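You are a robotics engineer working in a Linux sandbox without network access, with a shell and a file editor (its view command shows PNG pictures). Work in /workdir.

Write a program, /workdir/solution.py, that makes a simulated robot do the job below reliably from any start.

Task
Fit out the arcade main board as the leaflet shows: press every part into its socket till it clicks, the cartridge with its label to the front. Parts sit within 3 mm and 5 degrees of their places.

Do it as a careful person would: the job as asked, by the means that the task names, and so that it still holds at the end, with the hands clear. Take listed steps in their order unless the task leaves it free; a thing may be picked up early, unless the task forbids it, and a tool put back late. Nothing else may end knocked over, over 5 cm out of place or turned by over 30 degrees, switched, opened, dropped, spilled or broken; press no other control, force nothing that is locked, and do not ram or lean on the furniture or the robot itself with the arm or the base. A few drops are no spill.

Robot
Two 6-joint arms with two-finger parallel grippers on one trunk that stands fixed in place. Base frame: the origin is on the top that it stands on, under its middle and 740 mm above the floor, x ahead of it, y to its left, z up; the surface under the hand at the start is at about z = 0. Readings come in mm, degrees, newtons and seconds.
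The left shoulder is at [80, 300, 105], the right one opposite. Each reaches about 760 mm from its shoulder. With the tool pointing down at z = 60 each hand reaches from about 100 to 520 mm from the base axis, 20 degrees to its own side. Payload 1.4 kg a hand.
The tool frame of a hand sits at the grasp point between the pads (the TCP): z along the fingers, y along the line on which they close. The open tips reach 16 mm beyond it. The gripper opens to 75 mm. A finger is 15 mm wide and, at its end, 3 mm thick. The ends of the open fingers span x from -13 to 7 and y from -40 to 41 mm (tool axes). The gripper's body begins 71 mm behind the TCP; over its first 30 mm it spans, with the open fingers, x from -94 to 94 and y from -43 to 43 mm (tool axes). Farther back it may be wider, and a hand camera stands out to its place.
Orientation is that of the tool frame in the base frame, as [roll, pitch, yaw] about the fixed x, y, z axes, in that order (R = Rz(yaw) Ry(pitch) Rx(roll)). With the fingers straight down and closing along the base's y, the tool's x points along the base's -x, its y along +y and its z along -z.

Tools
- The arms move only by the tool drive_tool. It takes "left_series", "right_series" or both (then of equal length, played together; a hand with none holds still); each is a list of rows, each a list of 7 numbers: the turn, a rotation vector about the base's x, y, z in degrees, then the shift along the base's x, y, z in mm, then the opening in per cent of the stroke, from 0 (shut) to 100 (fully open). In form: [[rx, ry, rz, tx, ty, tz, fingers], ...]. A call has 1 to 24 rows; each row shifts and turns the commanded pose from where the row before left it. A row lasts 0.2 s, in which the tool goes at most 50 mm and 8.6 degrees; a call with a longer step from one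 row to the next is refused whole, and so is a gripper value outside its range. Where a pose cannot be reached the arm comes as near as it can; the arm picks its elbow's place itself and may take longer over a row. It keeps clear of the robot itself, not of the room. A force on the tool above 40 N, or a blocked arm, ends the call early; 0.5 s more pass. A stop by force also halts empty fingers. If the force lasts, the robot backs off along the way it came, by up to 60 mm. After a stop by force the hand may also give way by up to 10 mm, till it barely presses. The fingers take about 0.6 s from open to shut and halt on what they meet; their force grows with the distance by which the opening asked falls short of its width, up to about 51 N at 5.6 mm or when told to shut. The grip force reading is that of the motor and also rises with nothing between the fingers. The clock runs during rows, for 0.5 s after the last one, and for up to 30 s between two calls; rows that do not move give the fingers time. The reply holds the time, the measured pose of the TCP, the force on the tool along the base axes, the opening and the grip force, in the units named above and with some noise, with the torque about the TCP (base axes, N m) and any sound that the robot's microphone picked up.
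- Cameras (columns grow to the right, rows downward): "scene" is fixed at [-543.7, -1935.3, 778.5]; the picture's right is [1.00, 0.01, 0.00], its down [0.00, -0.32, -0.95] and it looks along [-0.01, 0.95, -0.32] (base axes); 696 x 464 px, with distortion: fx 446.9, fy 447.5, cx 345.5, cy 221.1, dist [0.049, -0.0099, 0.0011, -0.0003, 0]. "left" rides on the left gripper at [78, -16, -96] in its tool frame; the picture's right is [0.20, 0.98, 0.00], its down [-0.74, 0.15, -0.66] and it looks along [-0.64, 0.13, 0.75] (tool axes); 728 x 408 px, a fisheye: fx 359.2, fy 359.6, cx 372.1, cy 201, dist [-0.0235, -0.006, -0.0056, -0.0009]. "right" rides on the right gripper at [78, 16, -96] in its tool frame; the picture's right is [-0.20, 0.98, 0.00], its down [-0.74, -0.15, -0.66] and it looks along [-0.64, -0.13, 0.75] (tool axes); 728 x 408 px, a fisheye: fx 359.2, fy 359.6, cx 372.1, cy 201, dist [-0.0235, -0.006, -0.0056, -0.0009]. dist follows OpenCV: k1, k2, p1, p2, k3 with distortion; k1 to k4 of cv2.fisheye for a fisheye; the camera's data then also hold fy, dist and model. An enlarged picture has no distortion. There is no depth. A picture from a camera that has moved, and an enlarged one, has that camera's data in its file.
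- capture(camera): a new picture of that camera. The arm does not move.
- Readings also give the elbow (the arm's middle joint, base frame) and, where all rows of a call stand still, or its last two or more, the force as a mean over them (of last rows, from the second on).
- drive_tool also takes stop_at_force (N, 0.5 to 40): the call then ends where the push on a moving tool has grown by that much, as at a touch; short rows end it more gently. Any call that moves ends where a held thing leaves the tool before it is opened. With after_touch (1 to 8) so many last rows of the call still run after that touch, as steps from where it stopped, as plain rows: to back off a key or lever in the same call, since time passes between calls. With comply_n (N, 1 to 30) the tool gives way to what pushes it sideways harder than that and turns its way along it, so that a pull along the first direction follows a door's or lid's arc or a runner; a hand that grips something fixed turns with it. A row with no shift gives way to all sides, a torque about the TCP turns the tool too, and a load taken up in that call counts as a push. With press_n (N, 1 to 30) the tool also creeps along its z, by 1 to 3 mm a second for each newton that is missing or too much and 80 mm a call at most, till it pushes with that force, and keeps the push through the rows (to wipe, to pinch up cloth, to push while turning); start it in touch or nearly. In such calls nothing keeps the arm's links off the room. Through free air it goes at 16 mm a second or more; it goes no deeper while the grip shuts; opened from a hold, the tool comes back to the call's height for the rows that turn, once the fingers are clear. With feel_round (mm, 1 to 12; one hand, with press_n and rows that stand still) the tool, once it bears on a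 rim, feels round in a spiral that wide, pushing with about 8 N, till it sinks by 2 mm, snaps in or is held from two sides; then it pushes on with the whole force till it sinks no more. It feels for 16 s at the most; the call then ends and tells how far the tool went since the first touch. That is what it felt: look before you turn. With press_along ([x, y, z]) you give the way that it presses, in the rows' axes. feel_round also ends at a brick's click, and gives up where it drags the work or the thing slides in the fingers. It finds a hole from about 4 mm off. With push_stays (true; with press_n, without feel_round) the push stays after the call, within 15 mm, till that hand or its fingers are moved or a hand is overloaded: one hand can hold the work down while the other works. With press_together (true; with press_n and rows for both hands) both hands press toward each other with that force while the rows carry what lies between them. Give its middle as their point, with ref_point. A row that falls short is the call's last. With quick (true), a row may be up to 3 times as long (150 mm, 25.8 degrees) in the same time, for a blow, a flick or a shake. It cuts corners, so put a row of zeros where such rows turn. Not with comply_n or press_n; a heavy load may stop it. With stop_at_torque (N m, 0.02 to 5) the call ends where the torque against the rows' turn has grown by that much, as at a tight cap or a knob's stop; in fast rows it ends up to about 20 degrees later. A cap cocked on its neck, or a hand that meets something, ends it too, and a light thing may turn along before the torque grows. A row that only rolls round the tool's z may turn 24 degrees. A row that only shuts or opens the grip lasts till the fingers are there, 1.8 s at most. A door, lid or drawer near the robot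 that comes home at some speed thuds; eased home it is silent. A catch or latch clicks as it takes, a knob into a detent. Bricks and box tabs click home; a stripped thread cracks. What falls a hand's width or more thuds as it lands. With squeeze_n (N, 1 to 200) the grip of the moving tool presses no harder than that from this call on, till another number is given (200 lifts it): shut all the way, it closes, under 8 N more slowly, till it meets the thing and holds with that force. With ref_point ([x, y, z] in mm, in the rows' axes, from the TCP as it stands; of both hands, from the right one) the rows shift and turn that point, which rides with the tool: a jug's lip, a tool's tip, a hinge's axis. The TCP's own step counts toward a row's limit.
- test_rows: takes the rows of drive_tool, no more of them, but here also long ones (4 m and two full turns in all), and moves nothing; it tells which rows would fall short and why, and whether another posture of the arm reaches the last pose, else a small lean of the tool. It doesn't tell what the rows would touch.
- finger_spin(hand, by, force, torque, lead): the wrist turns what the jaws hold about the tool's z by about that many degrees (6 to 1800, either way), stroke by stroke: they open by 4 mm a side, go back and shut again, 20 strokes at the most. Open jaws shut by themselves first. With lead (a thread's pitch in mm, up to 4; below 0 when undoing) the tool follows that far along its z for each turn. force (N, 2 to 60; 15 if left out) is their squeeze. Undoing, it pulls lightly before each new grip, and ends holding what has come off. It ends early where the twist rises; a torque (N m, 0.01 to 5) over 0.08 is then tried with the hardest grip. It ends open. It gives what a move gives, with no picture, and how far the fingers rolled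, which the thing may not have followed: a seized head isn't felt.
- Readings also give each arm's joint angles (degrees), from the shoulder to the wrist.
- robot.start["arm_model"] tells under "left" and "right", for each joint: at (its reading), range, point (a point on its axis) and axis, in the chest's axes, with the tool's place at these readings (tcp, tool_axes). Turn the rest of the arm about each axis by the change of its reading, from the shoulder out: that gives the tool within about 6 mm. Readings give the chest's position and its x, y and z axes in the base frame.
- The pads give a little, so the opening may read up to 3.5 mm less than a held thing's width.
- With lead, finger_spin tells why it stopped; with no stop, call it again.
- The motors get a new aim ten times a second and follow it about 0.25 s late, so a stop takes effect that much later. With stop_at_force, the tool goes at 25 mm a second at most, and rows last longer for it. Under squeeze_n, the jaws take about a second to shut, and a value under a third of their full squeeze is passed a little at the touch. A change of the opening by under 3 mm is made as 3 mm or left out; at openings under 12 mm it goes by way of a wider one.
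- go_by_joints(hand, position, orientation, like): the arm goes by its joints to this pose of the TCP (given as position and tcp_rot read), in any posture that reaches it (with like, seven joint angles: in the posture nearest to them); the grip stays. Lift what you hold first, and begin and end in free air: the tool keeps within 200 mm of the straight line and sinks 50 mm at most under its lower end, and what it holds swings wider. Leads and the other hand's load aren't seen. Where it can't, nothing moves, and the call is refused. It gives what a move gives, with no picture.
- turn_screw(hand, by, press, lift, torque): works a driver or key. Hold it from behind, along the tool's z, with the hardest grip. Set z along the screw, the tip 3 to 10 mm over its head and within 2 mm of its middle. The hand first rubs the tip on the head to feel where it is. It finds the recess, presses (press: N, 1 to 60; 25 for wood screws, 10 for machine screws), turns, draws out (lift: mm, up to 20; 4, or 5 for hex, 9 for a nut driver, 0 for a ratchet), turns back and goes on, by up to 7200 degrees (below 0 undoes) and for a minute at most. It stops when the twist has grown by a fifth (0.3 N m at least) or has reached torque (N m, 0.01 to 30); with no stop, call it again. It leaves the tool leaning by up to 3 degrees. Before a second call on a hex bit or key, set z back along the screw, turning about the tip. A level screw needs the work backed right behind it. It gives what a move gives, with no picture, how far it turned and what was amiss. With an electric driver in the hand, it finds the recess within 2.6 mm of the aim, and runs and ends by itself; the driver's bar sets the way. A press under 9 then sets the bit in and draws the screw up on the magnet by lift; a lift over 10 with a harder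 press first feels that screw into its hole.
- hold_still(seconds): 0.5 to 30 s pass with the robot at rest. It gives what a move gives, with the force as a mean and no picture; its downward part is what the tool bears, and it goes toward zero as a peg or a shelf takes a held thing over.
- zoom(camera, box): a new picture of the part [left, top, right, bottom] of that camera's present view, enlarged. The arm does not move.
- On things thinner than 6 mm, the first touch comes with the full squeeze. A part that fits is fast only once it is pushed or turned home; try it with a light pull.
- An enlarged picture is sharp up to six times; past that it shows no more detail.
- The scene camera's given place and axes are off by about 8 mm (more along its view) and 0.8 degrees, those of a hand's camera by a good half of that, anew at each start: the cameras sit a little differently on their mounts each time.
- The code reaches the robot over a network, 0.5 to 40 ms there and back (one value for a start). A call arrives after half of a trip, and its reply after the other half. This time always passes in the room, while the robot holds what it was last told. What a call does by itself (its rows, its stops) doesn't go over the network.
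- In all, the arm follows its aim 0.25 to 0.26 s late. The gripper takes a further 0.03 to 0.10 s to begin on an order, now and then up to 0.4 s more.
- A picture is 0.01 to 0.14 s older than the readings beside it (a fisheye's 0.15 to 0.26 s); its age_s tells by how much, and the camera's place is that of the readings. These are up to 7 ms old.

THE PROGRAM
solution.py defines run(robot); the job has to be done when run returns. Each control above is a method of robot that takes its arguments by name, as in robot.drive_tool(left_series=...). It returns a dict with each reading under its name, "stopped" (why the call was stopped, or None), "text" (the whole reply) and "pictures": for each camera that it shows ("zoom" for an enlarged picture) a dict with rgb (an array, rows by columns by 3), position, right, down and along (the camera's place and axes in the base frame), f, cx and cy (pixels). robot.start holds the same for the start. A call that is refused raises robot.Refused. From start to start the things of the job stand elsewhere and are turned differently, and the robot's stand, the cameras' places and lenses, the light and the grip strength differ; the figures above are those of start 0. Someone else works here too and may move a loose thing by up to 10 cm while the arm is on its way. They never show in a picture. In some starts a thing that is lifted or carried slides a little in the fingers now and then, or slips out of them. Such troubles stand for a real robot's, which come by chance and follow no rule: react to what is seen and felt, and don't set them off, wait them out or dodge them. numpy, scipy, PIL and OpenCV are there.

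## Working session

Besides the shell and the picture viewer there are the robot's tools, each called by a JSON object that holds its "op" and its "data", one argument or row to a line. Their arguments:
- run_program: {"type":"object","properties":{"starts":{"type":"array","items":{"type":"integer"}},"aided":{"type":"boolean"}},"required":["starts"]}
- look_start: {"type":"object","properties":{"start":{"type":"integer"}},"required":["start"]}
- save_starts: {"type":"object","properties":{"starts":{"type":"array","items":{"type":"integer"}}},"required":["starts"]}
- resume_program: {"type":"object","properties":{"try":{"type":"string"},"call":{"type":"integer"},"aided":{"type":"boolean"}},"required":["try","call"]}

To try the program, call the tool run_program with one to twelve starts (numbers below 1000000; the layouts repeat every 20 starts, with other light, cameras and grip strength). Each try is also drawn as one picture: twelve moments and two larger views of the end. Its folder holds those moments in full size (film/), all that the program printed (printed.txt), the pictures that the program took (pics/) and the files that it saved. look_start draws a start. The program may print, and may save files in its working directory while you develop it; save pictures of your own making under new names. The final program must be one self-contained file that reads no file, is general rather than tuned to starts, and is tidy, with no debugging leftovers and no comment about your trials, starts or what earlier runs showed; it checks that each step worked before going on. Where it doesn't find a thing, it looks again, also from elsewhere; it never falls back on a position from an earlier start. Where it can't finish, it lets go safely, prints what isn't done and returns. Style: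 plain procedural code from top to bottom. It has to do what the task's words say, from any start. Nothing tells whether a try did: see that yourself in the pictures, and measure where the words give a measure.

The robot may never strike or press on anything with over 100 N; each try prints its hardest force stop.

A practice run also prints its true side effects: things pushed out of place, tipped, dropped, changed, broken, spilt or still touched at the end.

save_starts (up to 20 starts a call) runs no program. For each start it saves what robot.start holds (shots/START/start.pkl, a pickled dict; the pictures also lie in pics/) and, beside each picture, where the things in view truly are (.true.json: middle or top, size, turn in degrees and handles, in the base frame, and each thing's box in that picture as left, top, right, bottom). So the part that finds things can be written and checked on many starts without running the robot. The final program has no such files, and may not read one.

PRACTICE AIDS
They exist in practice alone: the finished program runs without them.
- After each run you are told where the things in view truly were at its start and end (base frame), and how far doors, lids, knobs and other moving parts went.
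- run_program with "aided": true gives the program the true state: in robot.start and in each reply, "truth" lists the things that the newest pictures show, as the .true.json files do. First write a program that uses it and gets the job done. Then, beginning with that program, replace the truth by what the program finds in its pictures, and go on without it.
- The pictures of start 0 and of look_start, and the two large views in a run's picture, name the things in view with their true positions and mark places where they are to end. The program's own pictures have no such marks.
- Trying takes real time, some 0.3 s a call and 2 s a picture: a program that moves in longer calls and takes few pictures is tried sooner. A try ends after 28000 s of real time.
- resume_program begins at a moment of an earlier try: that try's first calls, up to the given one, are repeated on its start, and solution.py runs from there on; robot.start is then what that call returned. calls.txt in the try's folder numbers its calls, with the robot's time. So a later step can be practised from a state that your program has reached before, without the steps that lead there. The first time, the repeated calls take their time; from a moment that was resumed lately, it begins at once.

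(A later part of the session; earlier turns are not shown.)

{"op": "run_program", "data": {
  "starts": [130,83,85,89,92,94]
}}

```text
start 130: the program ran to its end; ended at 1196 s after 572 calls; force stops 0; side effects: none; picture: runs/043_start130/film.png
truly, at the start (base frame, mm): arcade main board middle [255.0, -25.0, 16.0], turned -76.0 degrees; volume knob middle [320.0, -343.0, 14.0], turned -90.0 degrees; large heat sink middle [225.0, 193.0, 17.0], turned -90.0 degrees; memory card middle [336.0, 271.0, 21.0], turned -90.0 degrees; memory card middle [280.0, 271.0, 21.0], turned -90.0 degrees; sound card middle [220.0, 277.0, 23.0], turned -90.0 degrees; blue relay middle [210.0, -295.0, 20.0], turned -90.0 degrees; blue relay middle [210.0, -343.0, 20.0], turned -90.0 degrees; red fuse middle [280.0, -291.0, 16.0], turned 37.0 degrees; orange fuse middle [280.0, -244.0, 8.0], turned 135.0 degrees; terminal plug middle [304.0, -248.0, 17.0], turned -107.0 degrees; terminal plug middle [320.0, -295.0, 17.0], turned -90.0 degrees; wireless dongle middle [258.0, -343.0, 23.0], turned -90.0 degrees; game cartridge middle [315.0, 190.0, 36.0], turned -90.0 degrees; component tray middle [270.0, -295.0, 7.0], turned -90.0 degrees; card tray middle [270.0, 235.0, 7.0], turned -90.0 degrees
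truly, at the end (base frame, mm): arcade main board middle [255.0, -25.0, 16.0], turned -76.0 degrees; volume knob middle [219.0, -127.0, 32.0], turned -76.0 degrees; large heat sink middle [250.0, -16.0, 28.0], turned -76.0 degrees; memory card middle [296.0, 66.0, 32.0], turned -76.0 degrees; memory card middle [265.0, 58.0, 32.0], turned -76.0 degrees; sound card middle [226.0, 59.0, 34.0], turned -76.0 degrees; blue relay middle [179.0, 57.0, 30.0], turned -76.0 degrees; blue relay middle [188.0, 22.0, 30.0], turned -76.0 degrees; blue relay middle [196.0, -13.0, 31.0], turned -76.0 degrees; red fuse middle [204.0, -50.0, 26.0], turned 104.0 degrees; orange fuse middle [212.0, -82.0, 27.0], turned -75.0 degrees; terminal plug middle [292.0, -114.0, 27.0], turned -76.0 degrees; terminal plug middle [333.0, -104.0, 28.0], turned -76.0 degrees; wireless dongle middle [254.0, -124.0, 33.0], turned -76.0 degrees; game cartridge middle [318.0, -34.0, 47.0], turned -76.0 degrees; yellow t-shirt middle [249.0, 467.0, 32.0], its own corners (two of the hem, then the upper outer ends) [[245.0, 546.0, 1.0], [253.0, 474.0, 1.0], [151.0, 418.0, 1.0], [326.0, 522.0, 1.0]], the middle of its top edge [227.0, 383.0, 5.0], 20% lying open
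All parts have clicked home.

start 83: the program ran to its end; ended at 1098 s after 538 calls; force stops 0; side effects: none; picture: runs/043_start83/film.png
truly, at the start (base frame, mm): arcade main board middle [227.0, -15.0, 16.0], turned -168.0 degrees; volume knob middle [320.0, -293.0, 14.0], turned -90.0 degrees; large heat sink middle [224.0, 237.0, 17.0], turned -95.0 degrees; memory card middle [341.0, 306.0, 21.0], turned -95.0 degrees; memory card middle [285.0, 310.0, 21.0], turned -95.0 degrees; sound card middle [226.0, 321.0, 23.0], turned -95.0 degrees; blue relay middle [210.0, -197.0, 20.0], turned -90.0 degrees; blue relay middle [210.0, -245.0, 20.0], turned -90.0 degrees; blue relay middle [210.0, -293.0, 20.0], turned -90.0 degrees; red fuse middle [292.0, -201.0, 16.0], turned -86.0 degrees; orange fuse middle [258.0, -197.0, 16.0], turned -90.0 degrees; terminal plug middle [320.0, -197.0, 17.0], turned -90.0 degrees; terminal plug middle [320.0, -245.0, 17.0], turned -90.0 degrees; wireless dongle middle [258.0, -293.0, 23.0], turned -90.0 degrees; game cartridge middle [313.0, 227.0, 36.0], turned -95.0 degrees; card tray middle [272.0, 275.0, 7.0], turned -95.0 degrees
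truly, at the end (base frame, mm): arcade main board middle [232.0, -14.0, 16.0], turned -168.0 degrees; volume knob middle [131.0, 26.0, 32.0], turned 102.0 degrees; large heat sink middle [241.0, -9.0, 28.0], turned -168.0 degrees; memory card middle [314.0, -28.0, 32.0], turned -168.0 degrees; memory card middle [321.0, -59.0, 32.0], turned -168.0 degrees; sound card middle [316.0, 12.0, 34.0], turned -168.0 degrees; blue relay middle [282.0, 51.0, 30.0], turned -168.0 degrees; blue relay middle [317.0, 59.0, 31.0], turned -168.0 degrees; blue relay middle [246.0, 44.0, 31.0], turned -169.0 degrees; red fuse middle [209.0, 38.0, 26.0], turned -169.0 degrees; orange fuse middle [175.0, 31.0, 26.0], turned -168.0 degrees; terminal plug middle [141.0, -47.0, 27.0], turned -169.0 degrees; terminal plug middle [149.0, -88.0, 27.0], turned -168.0 degrees; wireless dongle middle [133.0, -8.0, 33.0], turned -169.0 degrees; game cartridge middle [220.0, -76.0, 47.0], turned -168.0 degrees; yellow t-shirt middle [249.0, 517.0, 32.0], its own corners (two of the hem, then the upper outer ends) [[245.0, 596.0, 1.0], [253.0, 524.0, 1.0], [151.0, 468.0, 1.0], [326.0, 572.0, 1.0]], the middle of its top edge [227.0, 433.0, 5.0], 20% lying open
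All parts have clicked home.

start 85: the program ran to its end; ended at 960 s after 465 calls; force stops 1, the hardest at 40 N; side effects: none; picture: runs/043_start85/film.png
truly, at the start (base frame, mm): arcade main board middle [321.0, 38.0, 16.0], turned -89.0 degrees; volume knob middle [370.0, -243.0, 14.0], turned -90.0 degrees; large heat sink middle [274.0, 302.0, 17.0], turned -90.0 degrees; memory card middle [385.0, 380.0, 21.0], turned -90.0 degrees; memory card middle [329.0, 380.0, 21.0], turned -90.0 degrees; sound card middle [269.0, 386.0, 23.0], turned -90.0 degrees; blue relay middle [260.0, -147.0, 20.0], turned -90.0 degrees; blue relay middle [260.0, -195.0, 20.0], turned -90.0 degrees; blue relay middle [260.0, -243.0, 20.0], turned -90.0 degrees; red fuse middle [308.0, -195.0, 16.0], turned -90.0 degrees; orange fuse middle [341.0, -217.0, 16.0], turned -2.0 degrees; terminal plug middle [337.0, -181.0, 17.0], turned -68.0 degrees; terminal plug middle [370.0, -195.0, 17.0], turned -90.0 degrees; wireless dongle middle [308.0, -243.0, 23.0], turned -90.0 degrees; game cartridge middle [364.0, 299.0, 36.0], turned -90.0 degrees; card tray middle [319.0, 344.0, 7.0], turned -90.0 degrees
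truly, at the end (base frame, mm): arcade main board middle [321.0, 38.0, 16.0], turned -89.0 degrees; volume knob middle [263.0, -53.0, 32.0], turned -120.0 degrees; large heat sink middle [318.0, 48.0, 28.0], turned -89.0 degrees; memory card middle [381.0, 118.0, 32.0], turned -89.0 degrees; memory card middle [349.0, 117.0, 32.0], turned -89.0 degrees; sound card middle [311.0, 126.0, 34.0], turned -89.0 degrees; blue relay middle [265.0, 135.0, 31.0], turned -89.0 degrees; blue relay middle [266.0, 99.0, 31.0], turned -89.0 degrees; blue relay middle [267.0, 63.0, 31.0], turned -89.0 degrees; red fuse middle [265.0, 25.0, 26.0], turned -89.0 degrees; orange fuse middle [266.0, -9.0, 26.0], turned -90.0 degrees; terminal plug middle [379.0, -56.0, 27.0], turned -89.0 degrees; terminal plug middle [337.0, -57.0, 27.0], turned -89.0 degrees; wireless dongle middle [297.0, -58.0, 34.0], turned -90.0 degrees; game cartridge middle [380.0, 16.0, 47.0], turned -89.0 degrees; card tray middle [317.0, 344.0, 7.0], turned -90.0 degrees
All parts have clicked home.

start 89: the program ran to its end; ended at 1104 s after 537 calls; force stops 0; side effects: none; picture: runs/043_start89/film.png
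truly, at the start (base frame, mm): arcade main board middle [372.0, 23.0, 16.0], turned 106.0 degrees; volume knob middle [423.0, -297.0, 14.0], turned -89.0 degrees; large heat sink middle [336.0, 252.0, 17.0], turned -84.0 degrees; memory card middle [439.0, 341.0, 21.0], turned -84.0 degrees; memory card middle [383.0, 335.0, 21.0], turned -84.0 degrees; sound card middle [323.0, 335.0, 23.0], turned -84.0 degrees; blue relay middle [311.0, -203.0, 20.0], turned -89.0 degrees; blue relay middle [312.0, -251.0, 20.0], turned -89.0 degrees; blue relay middle [313.0, -299.0, 20.0], turned -89.0 degrees; red fuse middle [346.0, -270.0, 16.0], turned 27.0 degrees; orange fuse middle [359.0, -202.0, 16.0], turned -89.0 degrees; terminal plug middle [421.0, -201.0, 17.0], turned -89.0 degrees; terminal plug middle [403.0, -261.0, 17.0], turned -77.0 degrees; wireless dongle middle [361.0, -298.0, 23.0], turned -89.0 degrees; game cartridge middle [426.0, 258.0, 36.0], turned -84.0 degrees; card tray middle [377.0, 299.0, 7.0], turned -84.0 degrees
truly, at the end (base frame, mm): arcade main board middle [372.0, 22.0, 16.0], turned 107.0 degrees; volume knob middle [404.0, 126.0, 32.0], turned -74.0 degrees; large heat sink middle [378.0, 14.0, 28.0], turned -73.0 degrees; memory card middle [366.0, -61.0, 32.0], turned -73.0 degrees; memory card middle [335.0, -70.0, 32.0], turned -73.0 degrees; sound card middle [405.0, -60.0, 34.0], turned -73.0 degrees; blue relay middle [452.0, -56.0, 31.0], turned -74.0 degrees; blue relay middle [442.0, -22.0, 30.0], turned -73.0 degrees; blue relay middle [432.0, 13.0, 31.0], turned -74.0 degrees; red fuse middle [423.0, 50.0, 26.0], turned 106.0 degrees; orange fuse middle [413.0, 82.0, 26.0], turned -74.0 degrees; terminal plug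 middle [291.0, 98.0, 27.0], turned -73.0 degrees; terminal plug middle [332.0, 110.0, 27.0], turned -74.0 degrees; wireless dongle middle [370.0, 122.0, 33.0], turned -74.0 degrees; game cartridge middle [310.0, 29.0, 47.0], turned 107.0 degrees; yellow t-shirt middle [349.0, 517.0, 32.0], its own corners (two of the hem, then the upper outer ends) [[345.0, 596.0, 1.0], [353.0, 524.0, 1.0], [251.0, 468.0, 1.0], [426.0, 572.0, 1.0]], the middle of its top edge [327.0, 433.0, 5.0], 20% lying open
All parts have clicked home.

start 92: the program ran to its end; ended at 955 s after 456 calls; force stops 0; side effects: none; picture: runs/043_start92/film.png
truly, at the start (base frame, mm): arcade main board middle [240.0, 17.0, 16.0], turned -94.0 degrees; volume knob middle [320.0, -293.0, 14.0], turned -90.0 degrees; large heat sink middle [225.0, 243.0, 17.0], turned -90.0 degrees; memory card middle [336.0, 321.0, 21.0], turned -90.0 degrees; memory card middle [280.0, 321.0, 21.0], turned -90.0 degrees; sound card middle [220.0, 327.0, 23.0], turned -90.0 degrees; blue relay middle [242.0, -252.0, 20.0], turned -98.0 degrees; blue relay middle [210.0, -293.0, 20.0], turned -90.0 degrees; red fuse middle [286.0, -215.0, 16.0], turned 80.0 degrees; orange fuse middle [258.0, -197.0, 16.0], turned -90.0 degrees; terminal plug middle [320.0, -197.0, 17.0], turned -90.0 degrees; terminal plug middle [320.0, -245.0, 17.0], turned -90.0 degrees; wireless dongle middle [258.0, -293.0, 23.0], turned -90.0 degrees; game cartridge middle [315.0, 240.0, 36.0], turned -90.0 degrees; card tray middle [270.0, 285.0, 7.0], turned -90.0 degrees; component tray middle [270.0, -245.0, 7.0], turned -90.0 degrees
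truly, at the end (base frame, mm): arcade main board middle [240.0, 17.0, 16.0], turned -94.0 degrees; volume knob middle [174.0, -69.0, 32.0], turned 86.0 degrees; large heat sink middle [237.0, 27.0, 28.0], turned -94.0 degrees; memory card middle [307.0, 90.0, 32.0], turned -94.0 degrees; memory card middle [275.0, 92.0, 32.0], turned -94.0 degrees; sound card middle [238.0, 105.0, 34.0], turned -94.0 degrees; blue relay middle [193.0, 118.0, 30.0], turned -94.0 degrees; blue relay middle [190.0, 82.0, 30.0], turned -94.0 degrees; blue relay middle [188.0, 46.0, 31.0], turned -94.0 degrees; red fuse middle [183.0, 9.0, 26.0], turned 86.0 degrees; orange fuse middle [181.0, -25.0, 26.0], turned -94.0 degrees; terminal plug middle [247.0, -80.0, 27.0], turned -94.0 degrees; terminal plug middle [289.0, -83.0, 27.0], turned -94.0 degrees; wireless dongle middle [207.0, -77.0, 33.0], turned -94.0 degrees; game cartridge middle [296.0, -11.0, 47.0], turned -94.0 degrees; yellow t-shirt middle [249.0, 517.0, 32.0], its own corners (two of the hem, then the upper outer ends) [[245.0, 596.0, 1.0], [253.0, 524.0, 1.0], [151.0, 468.0, 1.0], [326.0, 572.0, 1.0]], the middle of its top edge [227.0, 433.0, 5.0], 20% lying open
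All parts have clicked home.

start 94: the program ran to its end; ended at 992 s after 480 calls; force stops 0; side effects: none; picture: runs/043_start94/film.png
truly, at the start (base frame, mm): arcade main board middle [352.0, -16.0, 16.0], turned -78.0 degrees; volume knob middle [420.0, -343.0, 14.0], turned -90.0 degrees; large heat sink middle [325.0, 193.0, 17.0], turned -90.0 degrees; memory card middle [436.0, 271.0, 21.0], turned -90.0 degrees; memory card middle [380.0, 271.0, 21.0], turned -90.0 degrees; sound card middle [320.0, 277.0, 23.0], turned -90.0 degrees; blue relay middle [310.0, -247.0, 20.0], turned -90.0 degrees; blue relay middle [310.0, -295.0, 20.0], turned -90.0 degrees; blue relay middle [310.0, -343.0, 20.0], turned -90.0 degrees; red fuse middle [386.0, -354.0, 16.0], turned 103.0 degrees; orange fuse middle [358.0, -247.0, 16.0], turned -90.0 degrees; terminal plug middle [398.0, -245.0, 17.0], turned -17.0 degrees; terminal plug middle [404.0, -313.0, 17.0], turned 1.0 degrees; wireless dongle middle [358.0, -343.0, 23.0], turned -90.0 degrees; game cartridge middle [415.0, 190.0, 36.0], turned -90.0 degrees; component tray middle [370.0, -295.0, 7.0], turned -90.0 degrees
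truly, at the end (base frame, mm): arcade main board middle [352.0, -16.0, 16.0], turned -78.0 degrees; volume knob middle [312.0, -116.0, 32.0], turned -78.0 degrees; large heat sink middle [347.0, -6.0, 28.0], turned -78.0 degrees; memory card middle [396.0, 74.0, 32.0], turned -78.0 degrees; memory card middle [365.0, 67.0, 32.0], turned -78.0 degrees; sound card middle [326.0, 69.0, 34.0], turned -78.0 degrees; blue relay middle [279.0, 69.0, 30.0], turned -78.0 degrees; blue relay middle [286.0, 34.0, 31.0], turned -79.0 degrees; blue relay middle [294.0, -1.0, 30.0], turned -78.0 degrees; red fuse middle [300.0, -39.0, 26.0], turned 101.0 degrees; orange fuse middle [307.0, -72.0, 26.0], turned -78.0 degrees; terminal plug middle [427.0, -98.0, 27.0], turned -78.0 degrees; terminal plug middle [386.0, -107.0, 27.0], turned -78.0 degrees; wireless dongle middle [347.0, -115.0, 33.0], turned -78.0 degrees; game cartridge middle [413.0, -27.0, 47.0], turned -78.0 degrees; yellow t-shirt middle [349.0, 467.0, 32.0], its own corners (two of the hem, then the upper outer ends) [[345.0, 546.0, 1.0], [353.0, 474.0, 1.0], [251.0, 418.0, 1.0], [426.0, 522.0, 1.0]], the middle of its top edge [327.0, 383.0, 5.0], 20% lying open
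All parts have clicked home.
```

```bash
cd /workdir; python3 dev/ver.py <<'E'
130: 255 -25 16 -76; 219 -127 32 -76; 250 -16 28 -76; 296 66 32 -76; 265 58 32 -76; 226 59 34 -76; 179 57 30 -76; 188 22 30 -76; 196 -13 31 -76; 204 -50 26 104; 212 -82 27 -75; 292 -114 27 -76; 333 -104 28 -76; 254 -124 33 -76; 318 -34 47 -76
83: 232 -14 16 -168; 131 26 32 102; 241 -9 28 -168; 314 -28 32 -168; 321 -59 32 -168; 316 12 34 -168; 282 51 30 -168; 317 59 31 -168; 246 44 31 -169; 209 38 26 -169; 175 31 26 -168; 141 -47 27 -169; 149 -88 27 -168; 133 -8 33 -169; 220 -76 47 -168
85: 321 38 16 -89; 263 -53 32 -120; 318 48 28 -89; 381 118 32 -89; 349 117 32 -89; 311 126 34 -89; 265 135 31 -89; 266 99 31 -89; 267 63 31 -89; 265 25 26 -89; 266 -9 26 -90; 379 -56 27 -89; 337 -57 27 -89; 297 -58 34 -90; 380 16 47 -89
89: 372 22 16 107; 404 126 32 -74; 378 14 28 -73; 366 -61 32 -73; 335 -70 32 -73; 405 -60 34 -73; 452 -56 31 -74; 442 -22 30 -73; 432 13 31 -74; 423 50 26 106; 413 82 26 -74; 291 98 27 -73; 332 110 27 -74; 370 122 33 -74; 310 29 47 107
92: 240 17 16 -94; 174 -69 32 86; 237 27 28 -94; 307 90 32 -94; 275 92 32 -94; 238 105 34 -94; 193 118 30 -94; 190 82 30 -94; 188 46 31 -94; 183 9 26 86; 181 -25 26 -94; 247 -80 27 -94; 289 -83 27 -94; 207 -77 33 -94; 296 -11 47 -94
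94: 352 -16 16 -78; 312 -116 32 -78; 347 -6 28 -78; 396 74 32 -78; 365 67 32 -78; 326 69 34 -78; 279 69 30 -78; 286 34 31 -79; 294 -1 30 -78; 300 -39 26 101; 307 -72 26 -78; 427 -98 27 -78; 386 -107 27 -78; 347 -115 33 -78; 413 -27 47 -78
E
awk 'NF>4' runs/043_start85/calls.txt | head; grep -il "stop" runs/043_start85/*.txt; ls runs/043_start85/film
```

```text
130 14 parts; worst xy 1.2 mm, z 0.5 mm, turn 1 deg
83 14 parts; worst xy 1.0 mm, z 0.5 mm, turn 1 deg
85 14 parts; worst xy 1.1 mm, z 0.5 mm, turn 1 deg
89 14 parts; worst xy 1.5 mm, z 0.5 mm, turn 1 deg
92 14 parts; worst xy 0.8 mm, z 0.5 mm, turn 0 deg
94 14 parts; worst xy 0.9 mm, z 0.5 mm, turn 1 deg
00_0s.png
01_35s.png
02_73s.png
03_109s.png
04_158s.png
05_238s.png
06_315s.png
07_395s.png
08_494s.png
09_614s.png
10_807s.png
11_960s.png
```

{"op": "run_program", "data": {
  "starts": [97,100,86,150,144,128]
}}

```text
start 97: the program ran to its end; ended at 969 s after 459 calls; force stops 0; side effects: none; picture: runs/044_start97/film.png
truly, at the start (base frame, mm): arcade main board middle [312.0, -39.0, 16.0], turned -84.0 degrees; volume knob middle [370.0, -343.0, 14.0], turned -90.0 degrees; large heat sink middle [278.0, 204.0, 17.0], turned -94.0 degrees; memory card middle [394.0, 274.0, 21.0], turned -94.0 degrees; memory card middle [338.0, 278.0, 21.0], turned -94.0 degrees; sound card middle [279.0, 288.0, 23.0], turned -94.0 degrees; blue relay middle [260.0, -247.0, 20.0], turned -90.0 degrees; blue relay middle [260.0, -295.0, 20.0], turned -90.0 degrees; blue relay middle [260.0, -343.0, 20.0], turned -90.0 degrees; red fuse middle [308.0, -295.0, 16.0], turned -90.0 degrees; orange fuse middle [308.0, -247.0, 16.0], turned -90.0 degrees; terminal plug middle [370.0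, -247.0, 17.0], turned -90.0 degrees; terminal plug middle [342.0, -285.0, 17.0], turned -180.0 degrees; wireless dongle middle [308.0, -343.0, 23.0], turned -90.0 degrees; game cartridge middle [367.0, 195.0, 36.0], turned -94.0 degrees; card tray middle [326.0, 243.0, 7.0], turned -94.0 degrees
truly, at the end (base frame, mm): arcade main board middle [312.0, -39.0, 16.0], turned -84.0 degrees; volume knob middle [261.0, -135.0, 32.0], turned 96.0 degrees; large heat sink middle [308.0, -29.0, 28.0], turned -84.0 degrees; memory card middle [366.0, 45.0, 32.0], turned -84.0 degrees; memory card middle [334.0, 42.0, 32.0], turned -84.0 degrees; sound card middle [296.0, 48.0, 34.0], turned -84.0 degrees; blue relay middle [252.0, 17.0, 30.0], turned -84.0 degrees; blue relay middle [256.0, -19.0, 30.0], turned -84.0 degrees; blue relay middle [249.0, 53.0, 30.0], turned -84.0 degrees; red fuse middle [258.0, -57.0, 26.0], turned -84.0 degrees; orange fuse middle [261.0, -90.0, 26.0], turned -84.0 degrees; terminal plug middle [336.0, -133.0, 27.0], turned -84.0 degrees; terminal plug middle [377.0, -129.0, 27.0], turned 96.0 degrees; wireless dongle middle [296.0, -137.0, 33.0], turned -84.0 degrees; game cartridge middle [372.0, -57.0, 47.0], turned -84.0 degrees; yellow t-shirt middle [299.0, 467.0, 32.0], its own corners (two of the hem, then the upper outer ends) [[295.0, 546.0, 1.0], [303.0, 474.0, 1.0], [201.0, 418.0, 1.0], [376.0, 522.0, 1.0]], the middle of its top edge [277.0, 383.0, 5.0], 20% lying open
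All parts have clicked home.

start 100: the program ran to its end; ended at 1025 s after 520 calls; force stops 0; side effects: none; picture: runs/044_start100/film.png
truly, at the start (base frame, mm): arcade main board middle [408.0, -53.0, 16.0], turned -89.0 degrees; volume knob middle [420.0, -393.0, 14.0], turned -90.0 degrees; large heat sink middle [325.0, 143.0, 17.0], turned -90.0 degrees; memory card middle [436.0, 221.0, 21.0], turned -90.0 degrees; memory card middle [380.0, 221.0, 21.0], turned -90.0 degrees; sound card middle [320.0, 227.0, 23.0], turned -90.0 degrees; blue relay middle [310.0, -297.0, 20.0], turned -90.0 degrees; blue relay middle [310.0, -345.0, 20.0], turned -90.0 degrees; blue relay middle [310.0, -393.0, 20.0], turned -90.0 degrees; red fuse middle [358.0, -345.0, 16.0], turned -90.0 degrees; orange fuse middle [358.0, -297.0, 16.0], turned -90.0 degrees; terminal plug middle [420.0, -297.0, 17.0], turned -90.0 degrees; terminal plug middle [420.0, -345.0, 17.0], turned -90.0 degrees; wireless dongle middle [358.0, -393.0, 23.0], turned -90.0 degrees; game cartridge middle [415.0, 140.0, 36.0], turned -90.0 degrees; component tray middle [370.0, -345.0, 7.0], turned -90.0 degrees
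truly, at the end (base frame, mm): arcade main board middle [408.0, -50.0, 16.0], turned -89.0 degrees; volume knob middle [349.0, -141.0, 32.0], turned -89.0 degrees; large heat sink middle [405.0, -40.0, 28.0], turned -89.0 degrees; memory card middle [469.0, 28.0, 32.0], turned -89.0 degrees; memory card middle [437.0, 28.0, 32.0], turned -90.0 degrees; sound card middle [399.0, 38.0, 34.0], turned -89.0 degrees; blue relay middle [353.0, 47.0, 30.0], turned -89.0 degrees; blue relay middle [354.0, -25.0, 31.0], turned -90.0 degrees; blue relay middle [353.0, 11.0, 31.0], turned -89.0 degrees; red fuse middle [352.0, -63.0, 26.0], turned -90.0 degrees; orange fuse middle [352.0, -97.0, 26.0], turned -90.0 degrees; terminal plug middle [423.0, -146.0, 27.0], turned -90.0 degrees; terminal plug middle [465.0, -146.0, 27.0], turned -89.0 degrees; wireless dongle middle [383.0, -146.0, 33.0], turned -90.0 degrees; game cartridge middle [466.0, -74.0, 47.0], turned -90.0 degrees; yellow t-shirt middle [349.0, 417.0, 32.0], its own corners (two of the hem, then the upper outer ends) [[345.0, 496.0, 1.0], [353.0, 424.0, 1.0], [251.0, 368.0, 1.0], [426.0, 472.0, 1.0]], the middle of its top edge [327.0, 333.0, 5.0], 20% lying open
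All parts have clicked home.

start 86: the program ran to its end; ended at 1084 s after 543 calls; force stops 0; side effects: none; picture: runs/044_start86/film.png
truly, at the start (base frame, mm): arcade main board middle [376.0, -30.0, 16.0], turned 83.0 degrees; volume knob middle [420.0, -343.0, 14.0], turned -90.0 degrees; large heat sink middle [324.0, 197.0, 17.0], turned -88.0 degrees; memory card middle [433.0, 278.0, 21.0], turned -88.0 degrees; memory card middle [377.0, 277.0, 21.0], turned -88.0 degrees; sound card middle [317.0, 281.0, 23.0], turned -88.0 degrees; blue relay middle [310.0, -247.0, 20.0], turned -90.0 degrees; blue relay middle [310.0, -295.0, 20.0], turned -90.0 degrees; blue relay middle [310.0, -343.0, 20.0], turned -90.0 degrees; red fuse middle [370.0, -300.0, 16.0], turned -54.0 degrees; orange fuse middle [337.0, -286.0, 16.0], turned -80.0 degrees; terminal plug middle [374.0, -244.0, 17.0], turned -169.0 degrees; terminal plug middle [420.0, -295.0, 17.0], turned -90.0 degrees; wireless dongle middle [358.0, -343.0, 23.0], turned -90.0 degrees; game cartridge middle [414.0, 197.0, 36.0], turned -88.0 degrees; component tray middle [370.0, -295.0, 7.0], turned -90.0 degrees
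truly, at the end (base frame, mm): arcade main board middle [378.0, -26.0, 16.0], turned 83.0 degrees; volume knob middle [449.0, 55.0, 32.0], turned -97.0 degrees; large heat sink middle [379.0, -37.0, 28.0], turned -97.0 degrees; memory card middle [338.0, -100.0, 32.0], turned -97.0 degrees; memory card middle [306.0, -96.0, 32.0], turned -97.0 degrees; sound card middle [374.0, -115.0, 34.0], turned -97.0 degrees; blue relay middle [419.0, -131.0, 30.0], turned -98.0 degrees; blue relay middle [428.0, -59.0, 30.0], turned -98.0 degrees; blue relay middle [423.0, -95.0, 30.0], turned -98.0 degrees; red fuse middle [434.0, -22.0, 26.0], turned -97.0 degrees; orange fuse middle [439.0, 12.0, 26.0], turned -98.0 degrees; terminal plug middle [376.0, 71.0, 27.0], turned -98.0 degrees; terminal plug middle [335.0, 76.0, 28.0], turned -97.0 degrees; wireless dongle middle [415.0, 65.0, 34.0], turned -98.0 degrees; game cartridge middle [323.0, 5.0, 47.0], turned 82.0 degrees; yellow t-shirt middle [349.0, 467.0, 32.0], its own corners (two of the hem, then the upper outer ends) [[345.0, 546.0, 1.0], [353.0, 474.0, 1.0], [251.0, 418.0, 1.0], [426.0, 522.0, 1.0]], the middle of its top edge [327.0, 383.0, 5.0], 20% lying open
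All parts have clicked home.

start 150: the program ran to its end; ended at 1160 s after 539 calls; force stops 0; side effects: none; picture: runs/044_start150/film.png
truly, at the start (base frame, mm): arcade main board middle [255.0, -25.0, 16.0], turned -76.0 degrees; volume knob middle [320.0, -343.0, 14.0], turned -90.0 degrees; large heat sink middle [225.0, 193.0, 17.0], turned -90.0 degrees; memory card middle [336.0, 271.0, 21.0], turned -90.0 degrees; memory card middle [280.0, 271.0, 21.0], turned -90.0 degrees; sound card middle [220.0, 277.0, 23.0], turned -90.0 degrees; blue relay middle [210.0, -295.0, 20.0], turned -90.0 degrees; blue relay middle [210.0, -343.0, 20.0], turned -90.0 degrees; red fuse middle [280.0, -291.0, 16.0], turned 37.0 degrees; orange fuse middle [280.0, -244.0, 8.0], turned 135.0 degrees; terminal plug middle [304.0, -248.0, 17.0], turned -107.0 degrees; terminal plug middle [320.0, -295.0, 17.0], turned -90.0 degrees; wireless dongle middle [258.0, -343.0, 23.0], turned -90.0 degrees; game cartridge middle [315.0, 190.0, 36.0], turned -90.0 degrees; component tray middle [270.0, -295.0, 7.0], turned -90.0 degrees; card tray middle [270.0, 235.0, 7.0], turned -90.0 degrees
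truly, at the end (base frame, mm): arcade main board middle [255.0, -25.0, 16.0], turned -76.0 degrees; volume knob middle [219.0, -127.0, 32.0], turned -77.0 degrees; large heat sink middle [250.0, -16.0, 28.0], turned -76.0 degrees; memory card middle [296.0, 66.0, 32.0], turned -76.0 degrees; memory card middle [265.0, 58.0, 32.0], turned -76.0 degrees; sound card middle [226.0, 59.0, 34.0], turned -76.0 degrees; blue relay middle [179.0, 57.0, 30.0], turned -76.0 degrees; blue relay middle [188.0, 22.0, 30.0], turned -76.0 degrees; blue relay middle [197.0, -13.0, 30.0], turned -76.0 degrees; red fuse middle [204.0, -50.0, 26.0], turned 104.0 degrees; orange fuse middle [213.0, -83.0, 26.0], turned -76.0 degrees; terminal plug middle [293.0, -114.0, 27.0], turned -76.0 degrees; terminal plug middle [333.0, -104.0, 27.0], turned -76.0 degrees; wireless dongle middle [254.0, -124.0, 33.0], turned -76.0 degrees; game cartridge middle [318.0, -34.0, 47.0], turned -76.0 degrees; yellow t-shirt middle [249.0, 467.0, 32.0], its own corners (two of the hem, then the upper outer ends) [[245.0, 546.0, 1.0], [253.0, 474.0, 1.0], [151.0, 418.0, 1.0], [326.0, 522.0, 1.0]], the middle of its top edge [227.0, 383.0, 5.0], 20% lying open
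All parts have clicked home.

start 144: the program ran to its end; ended at 1142 s after 537 calls; force stops 0; side effects: none; picture: runs/044_start144/film.png
truly, at the start (base frame, mm): arcade main board middle [300.0, -153.0, 16.0], turned -178.0 degrees; volume knob middle [356.0, -452.0, 14.0], turned 45.0 degrees; large heat sink middle [311.0, 83.0, 17.0], turned 165.0 degrees; memory card middle [387.0, 166.0, 21.0], turned -97.0 degrees; memory card middle [331.0, 173.0, 21.0], turned -97.0 degrees; sound card middle [273.0, 186.0, 23.0], turned -97.0 degrees; blue relay middle [280.0, -351.0, 20.0], turned 37.0 degrees; blue relay middle [260.0, -395.0, 20.0], turned -90.0 degrees; blue relay middle [260.0, -443.0, 20.0], turned -90.0 degrees; red fuse middle [345.0, -398.0, 16.0], turned -98.0 degrees; orange fuse middle [321.0, -351.0, 16.0], turned -123.0 degrees; terminal plug middle [370.0, -347.0, 17.0], turned -90.0 degrees; terminal plug middle [370.0, -395.0, 17.0], turned -90.0 degrees; wireless dongle middle [308.0, -443.0, 23.0], turned -90.0 degrees; game cartridge middle [356.0, 88.0, 36.0], turned -97.0 degrees; yellow t-shirt middle [299.0, 367.0, 32.0], its own corners (two of the hem, then the upper outer ends) [[295.0, 446.0, 1.0], [303.0, 374.0, 1.0], [201.0, 318.0, 1.0], [376.0, 422.0, 1.0]], the middle of its top edge [277.0, 283.0, 5.0], 20% lying open
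truly, at the end (base frame, mm): arcade main board middle [300.0, -145.0, 16.0], turned -178.0 degrees; volume knob middle [208.0, -88.0, 32.0], turned -100.0 degrees; large heat sink middle [310.0, -142.0, 28.0], turned -177.0 degrees; memory card middle [379.0, -172.0, 32.0], turned 2.0 degrees; memory card middle [380.0, -204.0, 32.0], turned 2.0 degrees; sound card middle [388.0, -134.0, 34.0], turned 3.0 degrees; blue relay middle [396.0, -87.0, 30.0], turned 2.0 degrees; blue relay middle [360.0, -89.0, 30.0], turned -178.0 degrees; blue relay middle [324.0, -90.0, 30.0], turned 1.0 degrees; red fuse middle [286.0, -89.0, 26.0], turned -178.0 degrees; orange fuse middle [252.0, -91.0, 27.0], turned -179.0 degrees; terminal plug middle [206.0, -204.0, 27.0], turned -178.0 degrees; terminal plug middle [205.0, -162.0, 27.0], turned -178.0 degrees; wireless dongle middle [203.0, -123.0, 33.0], turned -179.0 degrees; game cartridge middle [278.0, -203.0, 47.0], turned -178.0 degrees; yellow t-shirt middle [299.0, 367.0, 32.0], its own corners (two of the hem, then the upper outer ends) [[295.0, 446.0, 1.0], [303.0, 374.0, 1.0], [201.0, 318.0, 1.0], [376.0, 422.0, 1.0]], the middle of its top edge [277.0, 283.0, 5.0], 20% lying open
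All parts have clicked home.

start 128: the program ran to its end; ended at 1298 s after 639 calls; force stops 0; side effects: none; picture: runs/044_start128/film.png
truly, at the start (base frame, mm): arcade main board middle [329.0, 20.0, 16.0], turned 78.0 degrees; volume knob middle [420.0, -293.0, 14.0], turned -90.0 degrees; large heat sink middle [318.0, 245.0, 17.0], turned -91.0 degrees; memory card middle [431.0, 320.0, 21.0], turned -91.0 degrees; memory card middle [375.0, 322.0, 21.0], turned -91.0 degrees; sound card middle [316.0, 329.0, 23.0], turned -91.0 degrees; blue relay middle [310.0, -197.0, 20.0], turned -90.0 degrees; blue relay middle [310.0, -245.0, 20.0], turned -90.0 degrees; blue relay middle [310.0, -293.0, 20.0], turned -90.0 degrees; red fuse middle [349.0, -206.0, 16.0], turned 126.0 degrees; orange fuse middle [429.0, -228.0, 16.0], turned -5.0 degrees; terminal plug middle [420.0, -197.0, 17.0], turned -90.0 degrees; terminal plug middle [391.0, -218.0, 17.0], turned -95.0 degrees; wireless dongle middle [358.0, -293.0, 23.0], turned -90.0 degrees; game cartridge middle [408.0, 240.0, 36.0], turned -91.0 degrees; card tray middle [364.0, 286.0, 7.0], turned -91.0 degrees
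truly, at the end (base frame, mm): arcade main board middle [324.0, 22.0, 16.0], turned 79.0 degrees; volume knob middle [399.0, 99.0, 32.0], turned -9.0 degrees; large heat sink middle [325.0, 11.0, 28.0], turned -101.0 degrees; memory card middle [248.0, -44.0, 32.0], turned -101.0 degrees; memory card middle [280.0, -49.0, 32.0], turned -101.0 degrees; sound card middle [315.0, -66.0, 34.0], turned -101.0 degrees; blue relay middle [359.0, -85.0, 31.0], turned -101.0 degrees; blue relay middle [372.0, -14.0, 31.0], turned -101.0 degrees; blue relay middle [365.0, -49.0, 30.0], turned -101.0 degrees; red fuse middle [381.0, 23.0, 26.0], turned 79.0 degrees; orange fuse middle [387.0, 57.0, 26.0], turned 79.0 degrees; terminal plug middle [286.0, 126.0, 27.0], turned -101.0 degrees; terminal plug middle [327.0, 119.0, 27.0], turned -101.0 degrees; wireless dongle middle [367.0, 111.0, 33.0], turned -101.0 degrees; game cartridge middle [271.0, 56.0, 47.0], turned 79.0 degrees; yellow t-shirt middle [349.0, 517.0, 32.0], its own corners (two of the hem, then the upper outer ends) [[345.0, 596.0, 1.0], [353.0, 524.0, 1.0], [251.0, 468.0, 1.0], [426.0, 572.0, 1.0]], the middle of its top edge [327.0, 433.0, 5.0], 20% lying open
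All parts have clicked home.
```

```bash
cd /workdir && md5sum solution.py bak/solution_2250.py && python3 -m py_compile solution.py && wc -l solution.py && grep -n "open(\|truth\|pickle\|imwrite\|np.save" solution.py | head; cat dev/ver.py; python3 dev/ver.py <<'EOF'
97: 312 -39 16 -84; 261 -135 32 96; 308 -29 28 -84; 366 45 32 -84; 334 42 32 -84; 296 48 34 -84; 252 17 30 -84; 256 -19 30 -84; 249 53 30 -84; 258 -57 26 -84; 261 -90 26 -84; 336 -133 27 -84; 377 -129 27 96; 296 -137 33 -84; 372 -57 47 -84
100: 408 -50 16 -89; 349 -141 32 -89; 405 -40 28 -89; 469 28 32 -89; 437 28 32 -90; 399 38 34 -89; 353 47 30 -89; 354 -25 31 -90; 353 11 31 -89; 352 -63 26 -90; 352 -97 26 -90; 423 -146 27 -90; 465 -146 27 -89; 383 -146 33 -90; 466 -74 47 -90
86: 378 -26 16 83; 449 55 32 -97; 379 -37 28 -97; 338 -100 32 -97; 306 -96 32 -97; 374 -115 34 -97; 419 -131 30 -98; 428 -59 30 -98; 423 -95 30 -98; 434 -22 26 -97; 439 12 26 -98; 376 71 27 -98; 335 76 28 -97; 415 65 34 -98; 323 5 47 82
150: 255 -25 16 -76; 219 -127 32 -77; 250 -16 28 -76; 296 66 32 -76; 265 58 32 -76; 226 59 34 -76; 179 57 30 -76; 188 22 30 -76; 197 -13 30 -76; 204 -50 26 104; 213 -83 26 -76; 293 -114 27 -76; 333 -104 27 -76; 254 -124 33 -76; 318 -34 47 -76
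144: 300 -145 16 -178; 208 -88 32 -100; 310 -142 28 -177; 379 -172 32 2; 380 -204 32 2; 388 -134 34 3; 396 -87 30 2; 360 -89 30 -178; 324 -90 30 1; 286 -89 26 -178; 252 -91 27 -179; 206 -204 27 -178; 205 -162 27 -178; 203 -123 33 -179; 278 -203 47 -178
128: 324 22 16 79; 399 99 32 -9; 325 11 28 -101; 248 -44 32 -101; 280 -49 32 -101; 315 -66 34 -101; 359 -85 31 -101; 372 -14 31 -101; 365 -49 30 -101; 381 23 26 79; 387 57 26 79; 286 126 27 -101; 327 119 27 -101; 367 111 33 -101; 271 56 47 79
EOF
```

```text
50d4558c35133a6174ae00c6707ef695  solution.py
50d4558c35133a6174ae00c6707ef695  bak/solution_2250.py
2277 solution.py
import re,sys,numpy as np
SOCK={'large heat sink':[(-10,-3)],'sound card':[(-88,-8)],'memory card':[(-78,30),(-78,62)],'game cartridge':[(24,58)],'wireless dongle':[(96,-26)],'terminal plug':[(96,56),(96,14)],'blue relay':[(-98,-54),(-62,-54),(-26,-54)],'volume knob':[(90,-60)],'orange fuse':[(46,-56)],'red fuse':[(12,-56)]}
Z={'large heat sink':28,'sound card':34,'memory card':31.5,'game cartridge':47,'wireless dongle':33.5,'terminal plug':27.5,'blue relay':30.5,'volume knob':31.5,'orange fuse':26.5,'red fuse':26.5}
for line in sys.stdin:
    if not line.strip(): continue
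    tag,rest=line.split(':',1);v=np.array(rest.replace(';',' ').split(),float).reshape(-1,4);b=v[0]
    names=['volume knob','large heat sink','memory card','memory card','sound card','blue relay','blue relay','blue relay','red fuse','orange fuse','terminal plug','terminal plug','wireless dongle','game cartridge']
    a=np.radians(b[3]);R=np.array([[np.cos(a),np.sin(a)],[-np.sin(a),np.cos(a)]]);e=[];y=[];z=[]
    for n,p in zip(names,v[1:]):
        q=R@(p[:2]-b[:2]);e.append(min(np.linalg.norm(q-s) for s in SOCK[n]));z.append(abs(p[2]-Z[n]))
        d=p[3]-b[3];y.append(0 if 'knob' in n else abs((d+180)%360-180) if 'cart' in n else abs((d+90)%180-90))
    print(tag,len(e),'parts; worst xy %.1f mm, z %.1f mm, turn %.0f deg'%(max(e),max(z),max(y)))
97 14 parts; worst xy 1.2 mm, z 0.5 mm, turn 0 deg
100 14 parts; worst xy 1.2 mm, z 0.5 mm, turn 1 deg
86 14 parts; worst xy 1.5 mm, z 0.5 mm, turn 1 deg
150 14 parts; worst xy 1.4 mm, z 0.5 mm, turn 0 deg
144 14 parts; worst xy 0.8 mm, z 0.5 mm, turn 1 deg
128 14 parts; worst xy 1.6 mm, z 0.5 mm, turn 0 deg
```

```bash
cd /workdir && ls runs | tail -14 && for d in runs/043_* runs/044_*; do echo "== $d: $(wc -l < $d/calls.txt) calls"; cat $d/printed.txt | tail -5; done; ls runs/044_start128
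```

```text
042_start50
042_start70
043_start130
043_start83
043_start85
043_start89
043_start92
043_start94
044_start100
044_start128
044_start144
044_start150
044_start86
044_start97
== runs/043_start130: 572 calls
All parts have clicked home.
== runs/043_start83: 538 calls
All parts have clicked home.
== runs/043_start85: 465 calls
All parts have clicked home.
== runs/043_start89: 537 calls
All parts have clicked home.
== runs/043_start92: 456 calls
All parts have clicked home.
== runs/043_start94: 480 calls
All parts have clicked home.
== runs/044_start100: 520 calls
All parts have clicked home.
== runs/044_start128: 639 calls
All parts have clicked home.
== runs/044_start144: 537 calls
All parts have clicked home.
== runs/044_start150: 539 calls
All parts have clicked home.
== runs/044_start86: 543 calls
All parts have clicked home.
== runs/044_start97: 459 calls
All parts have clicked home.
calls.txt
film
film.png
pics
printed.txt
solution.py
```

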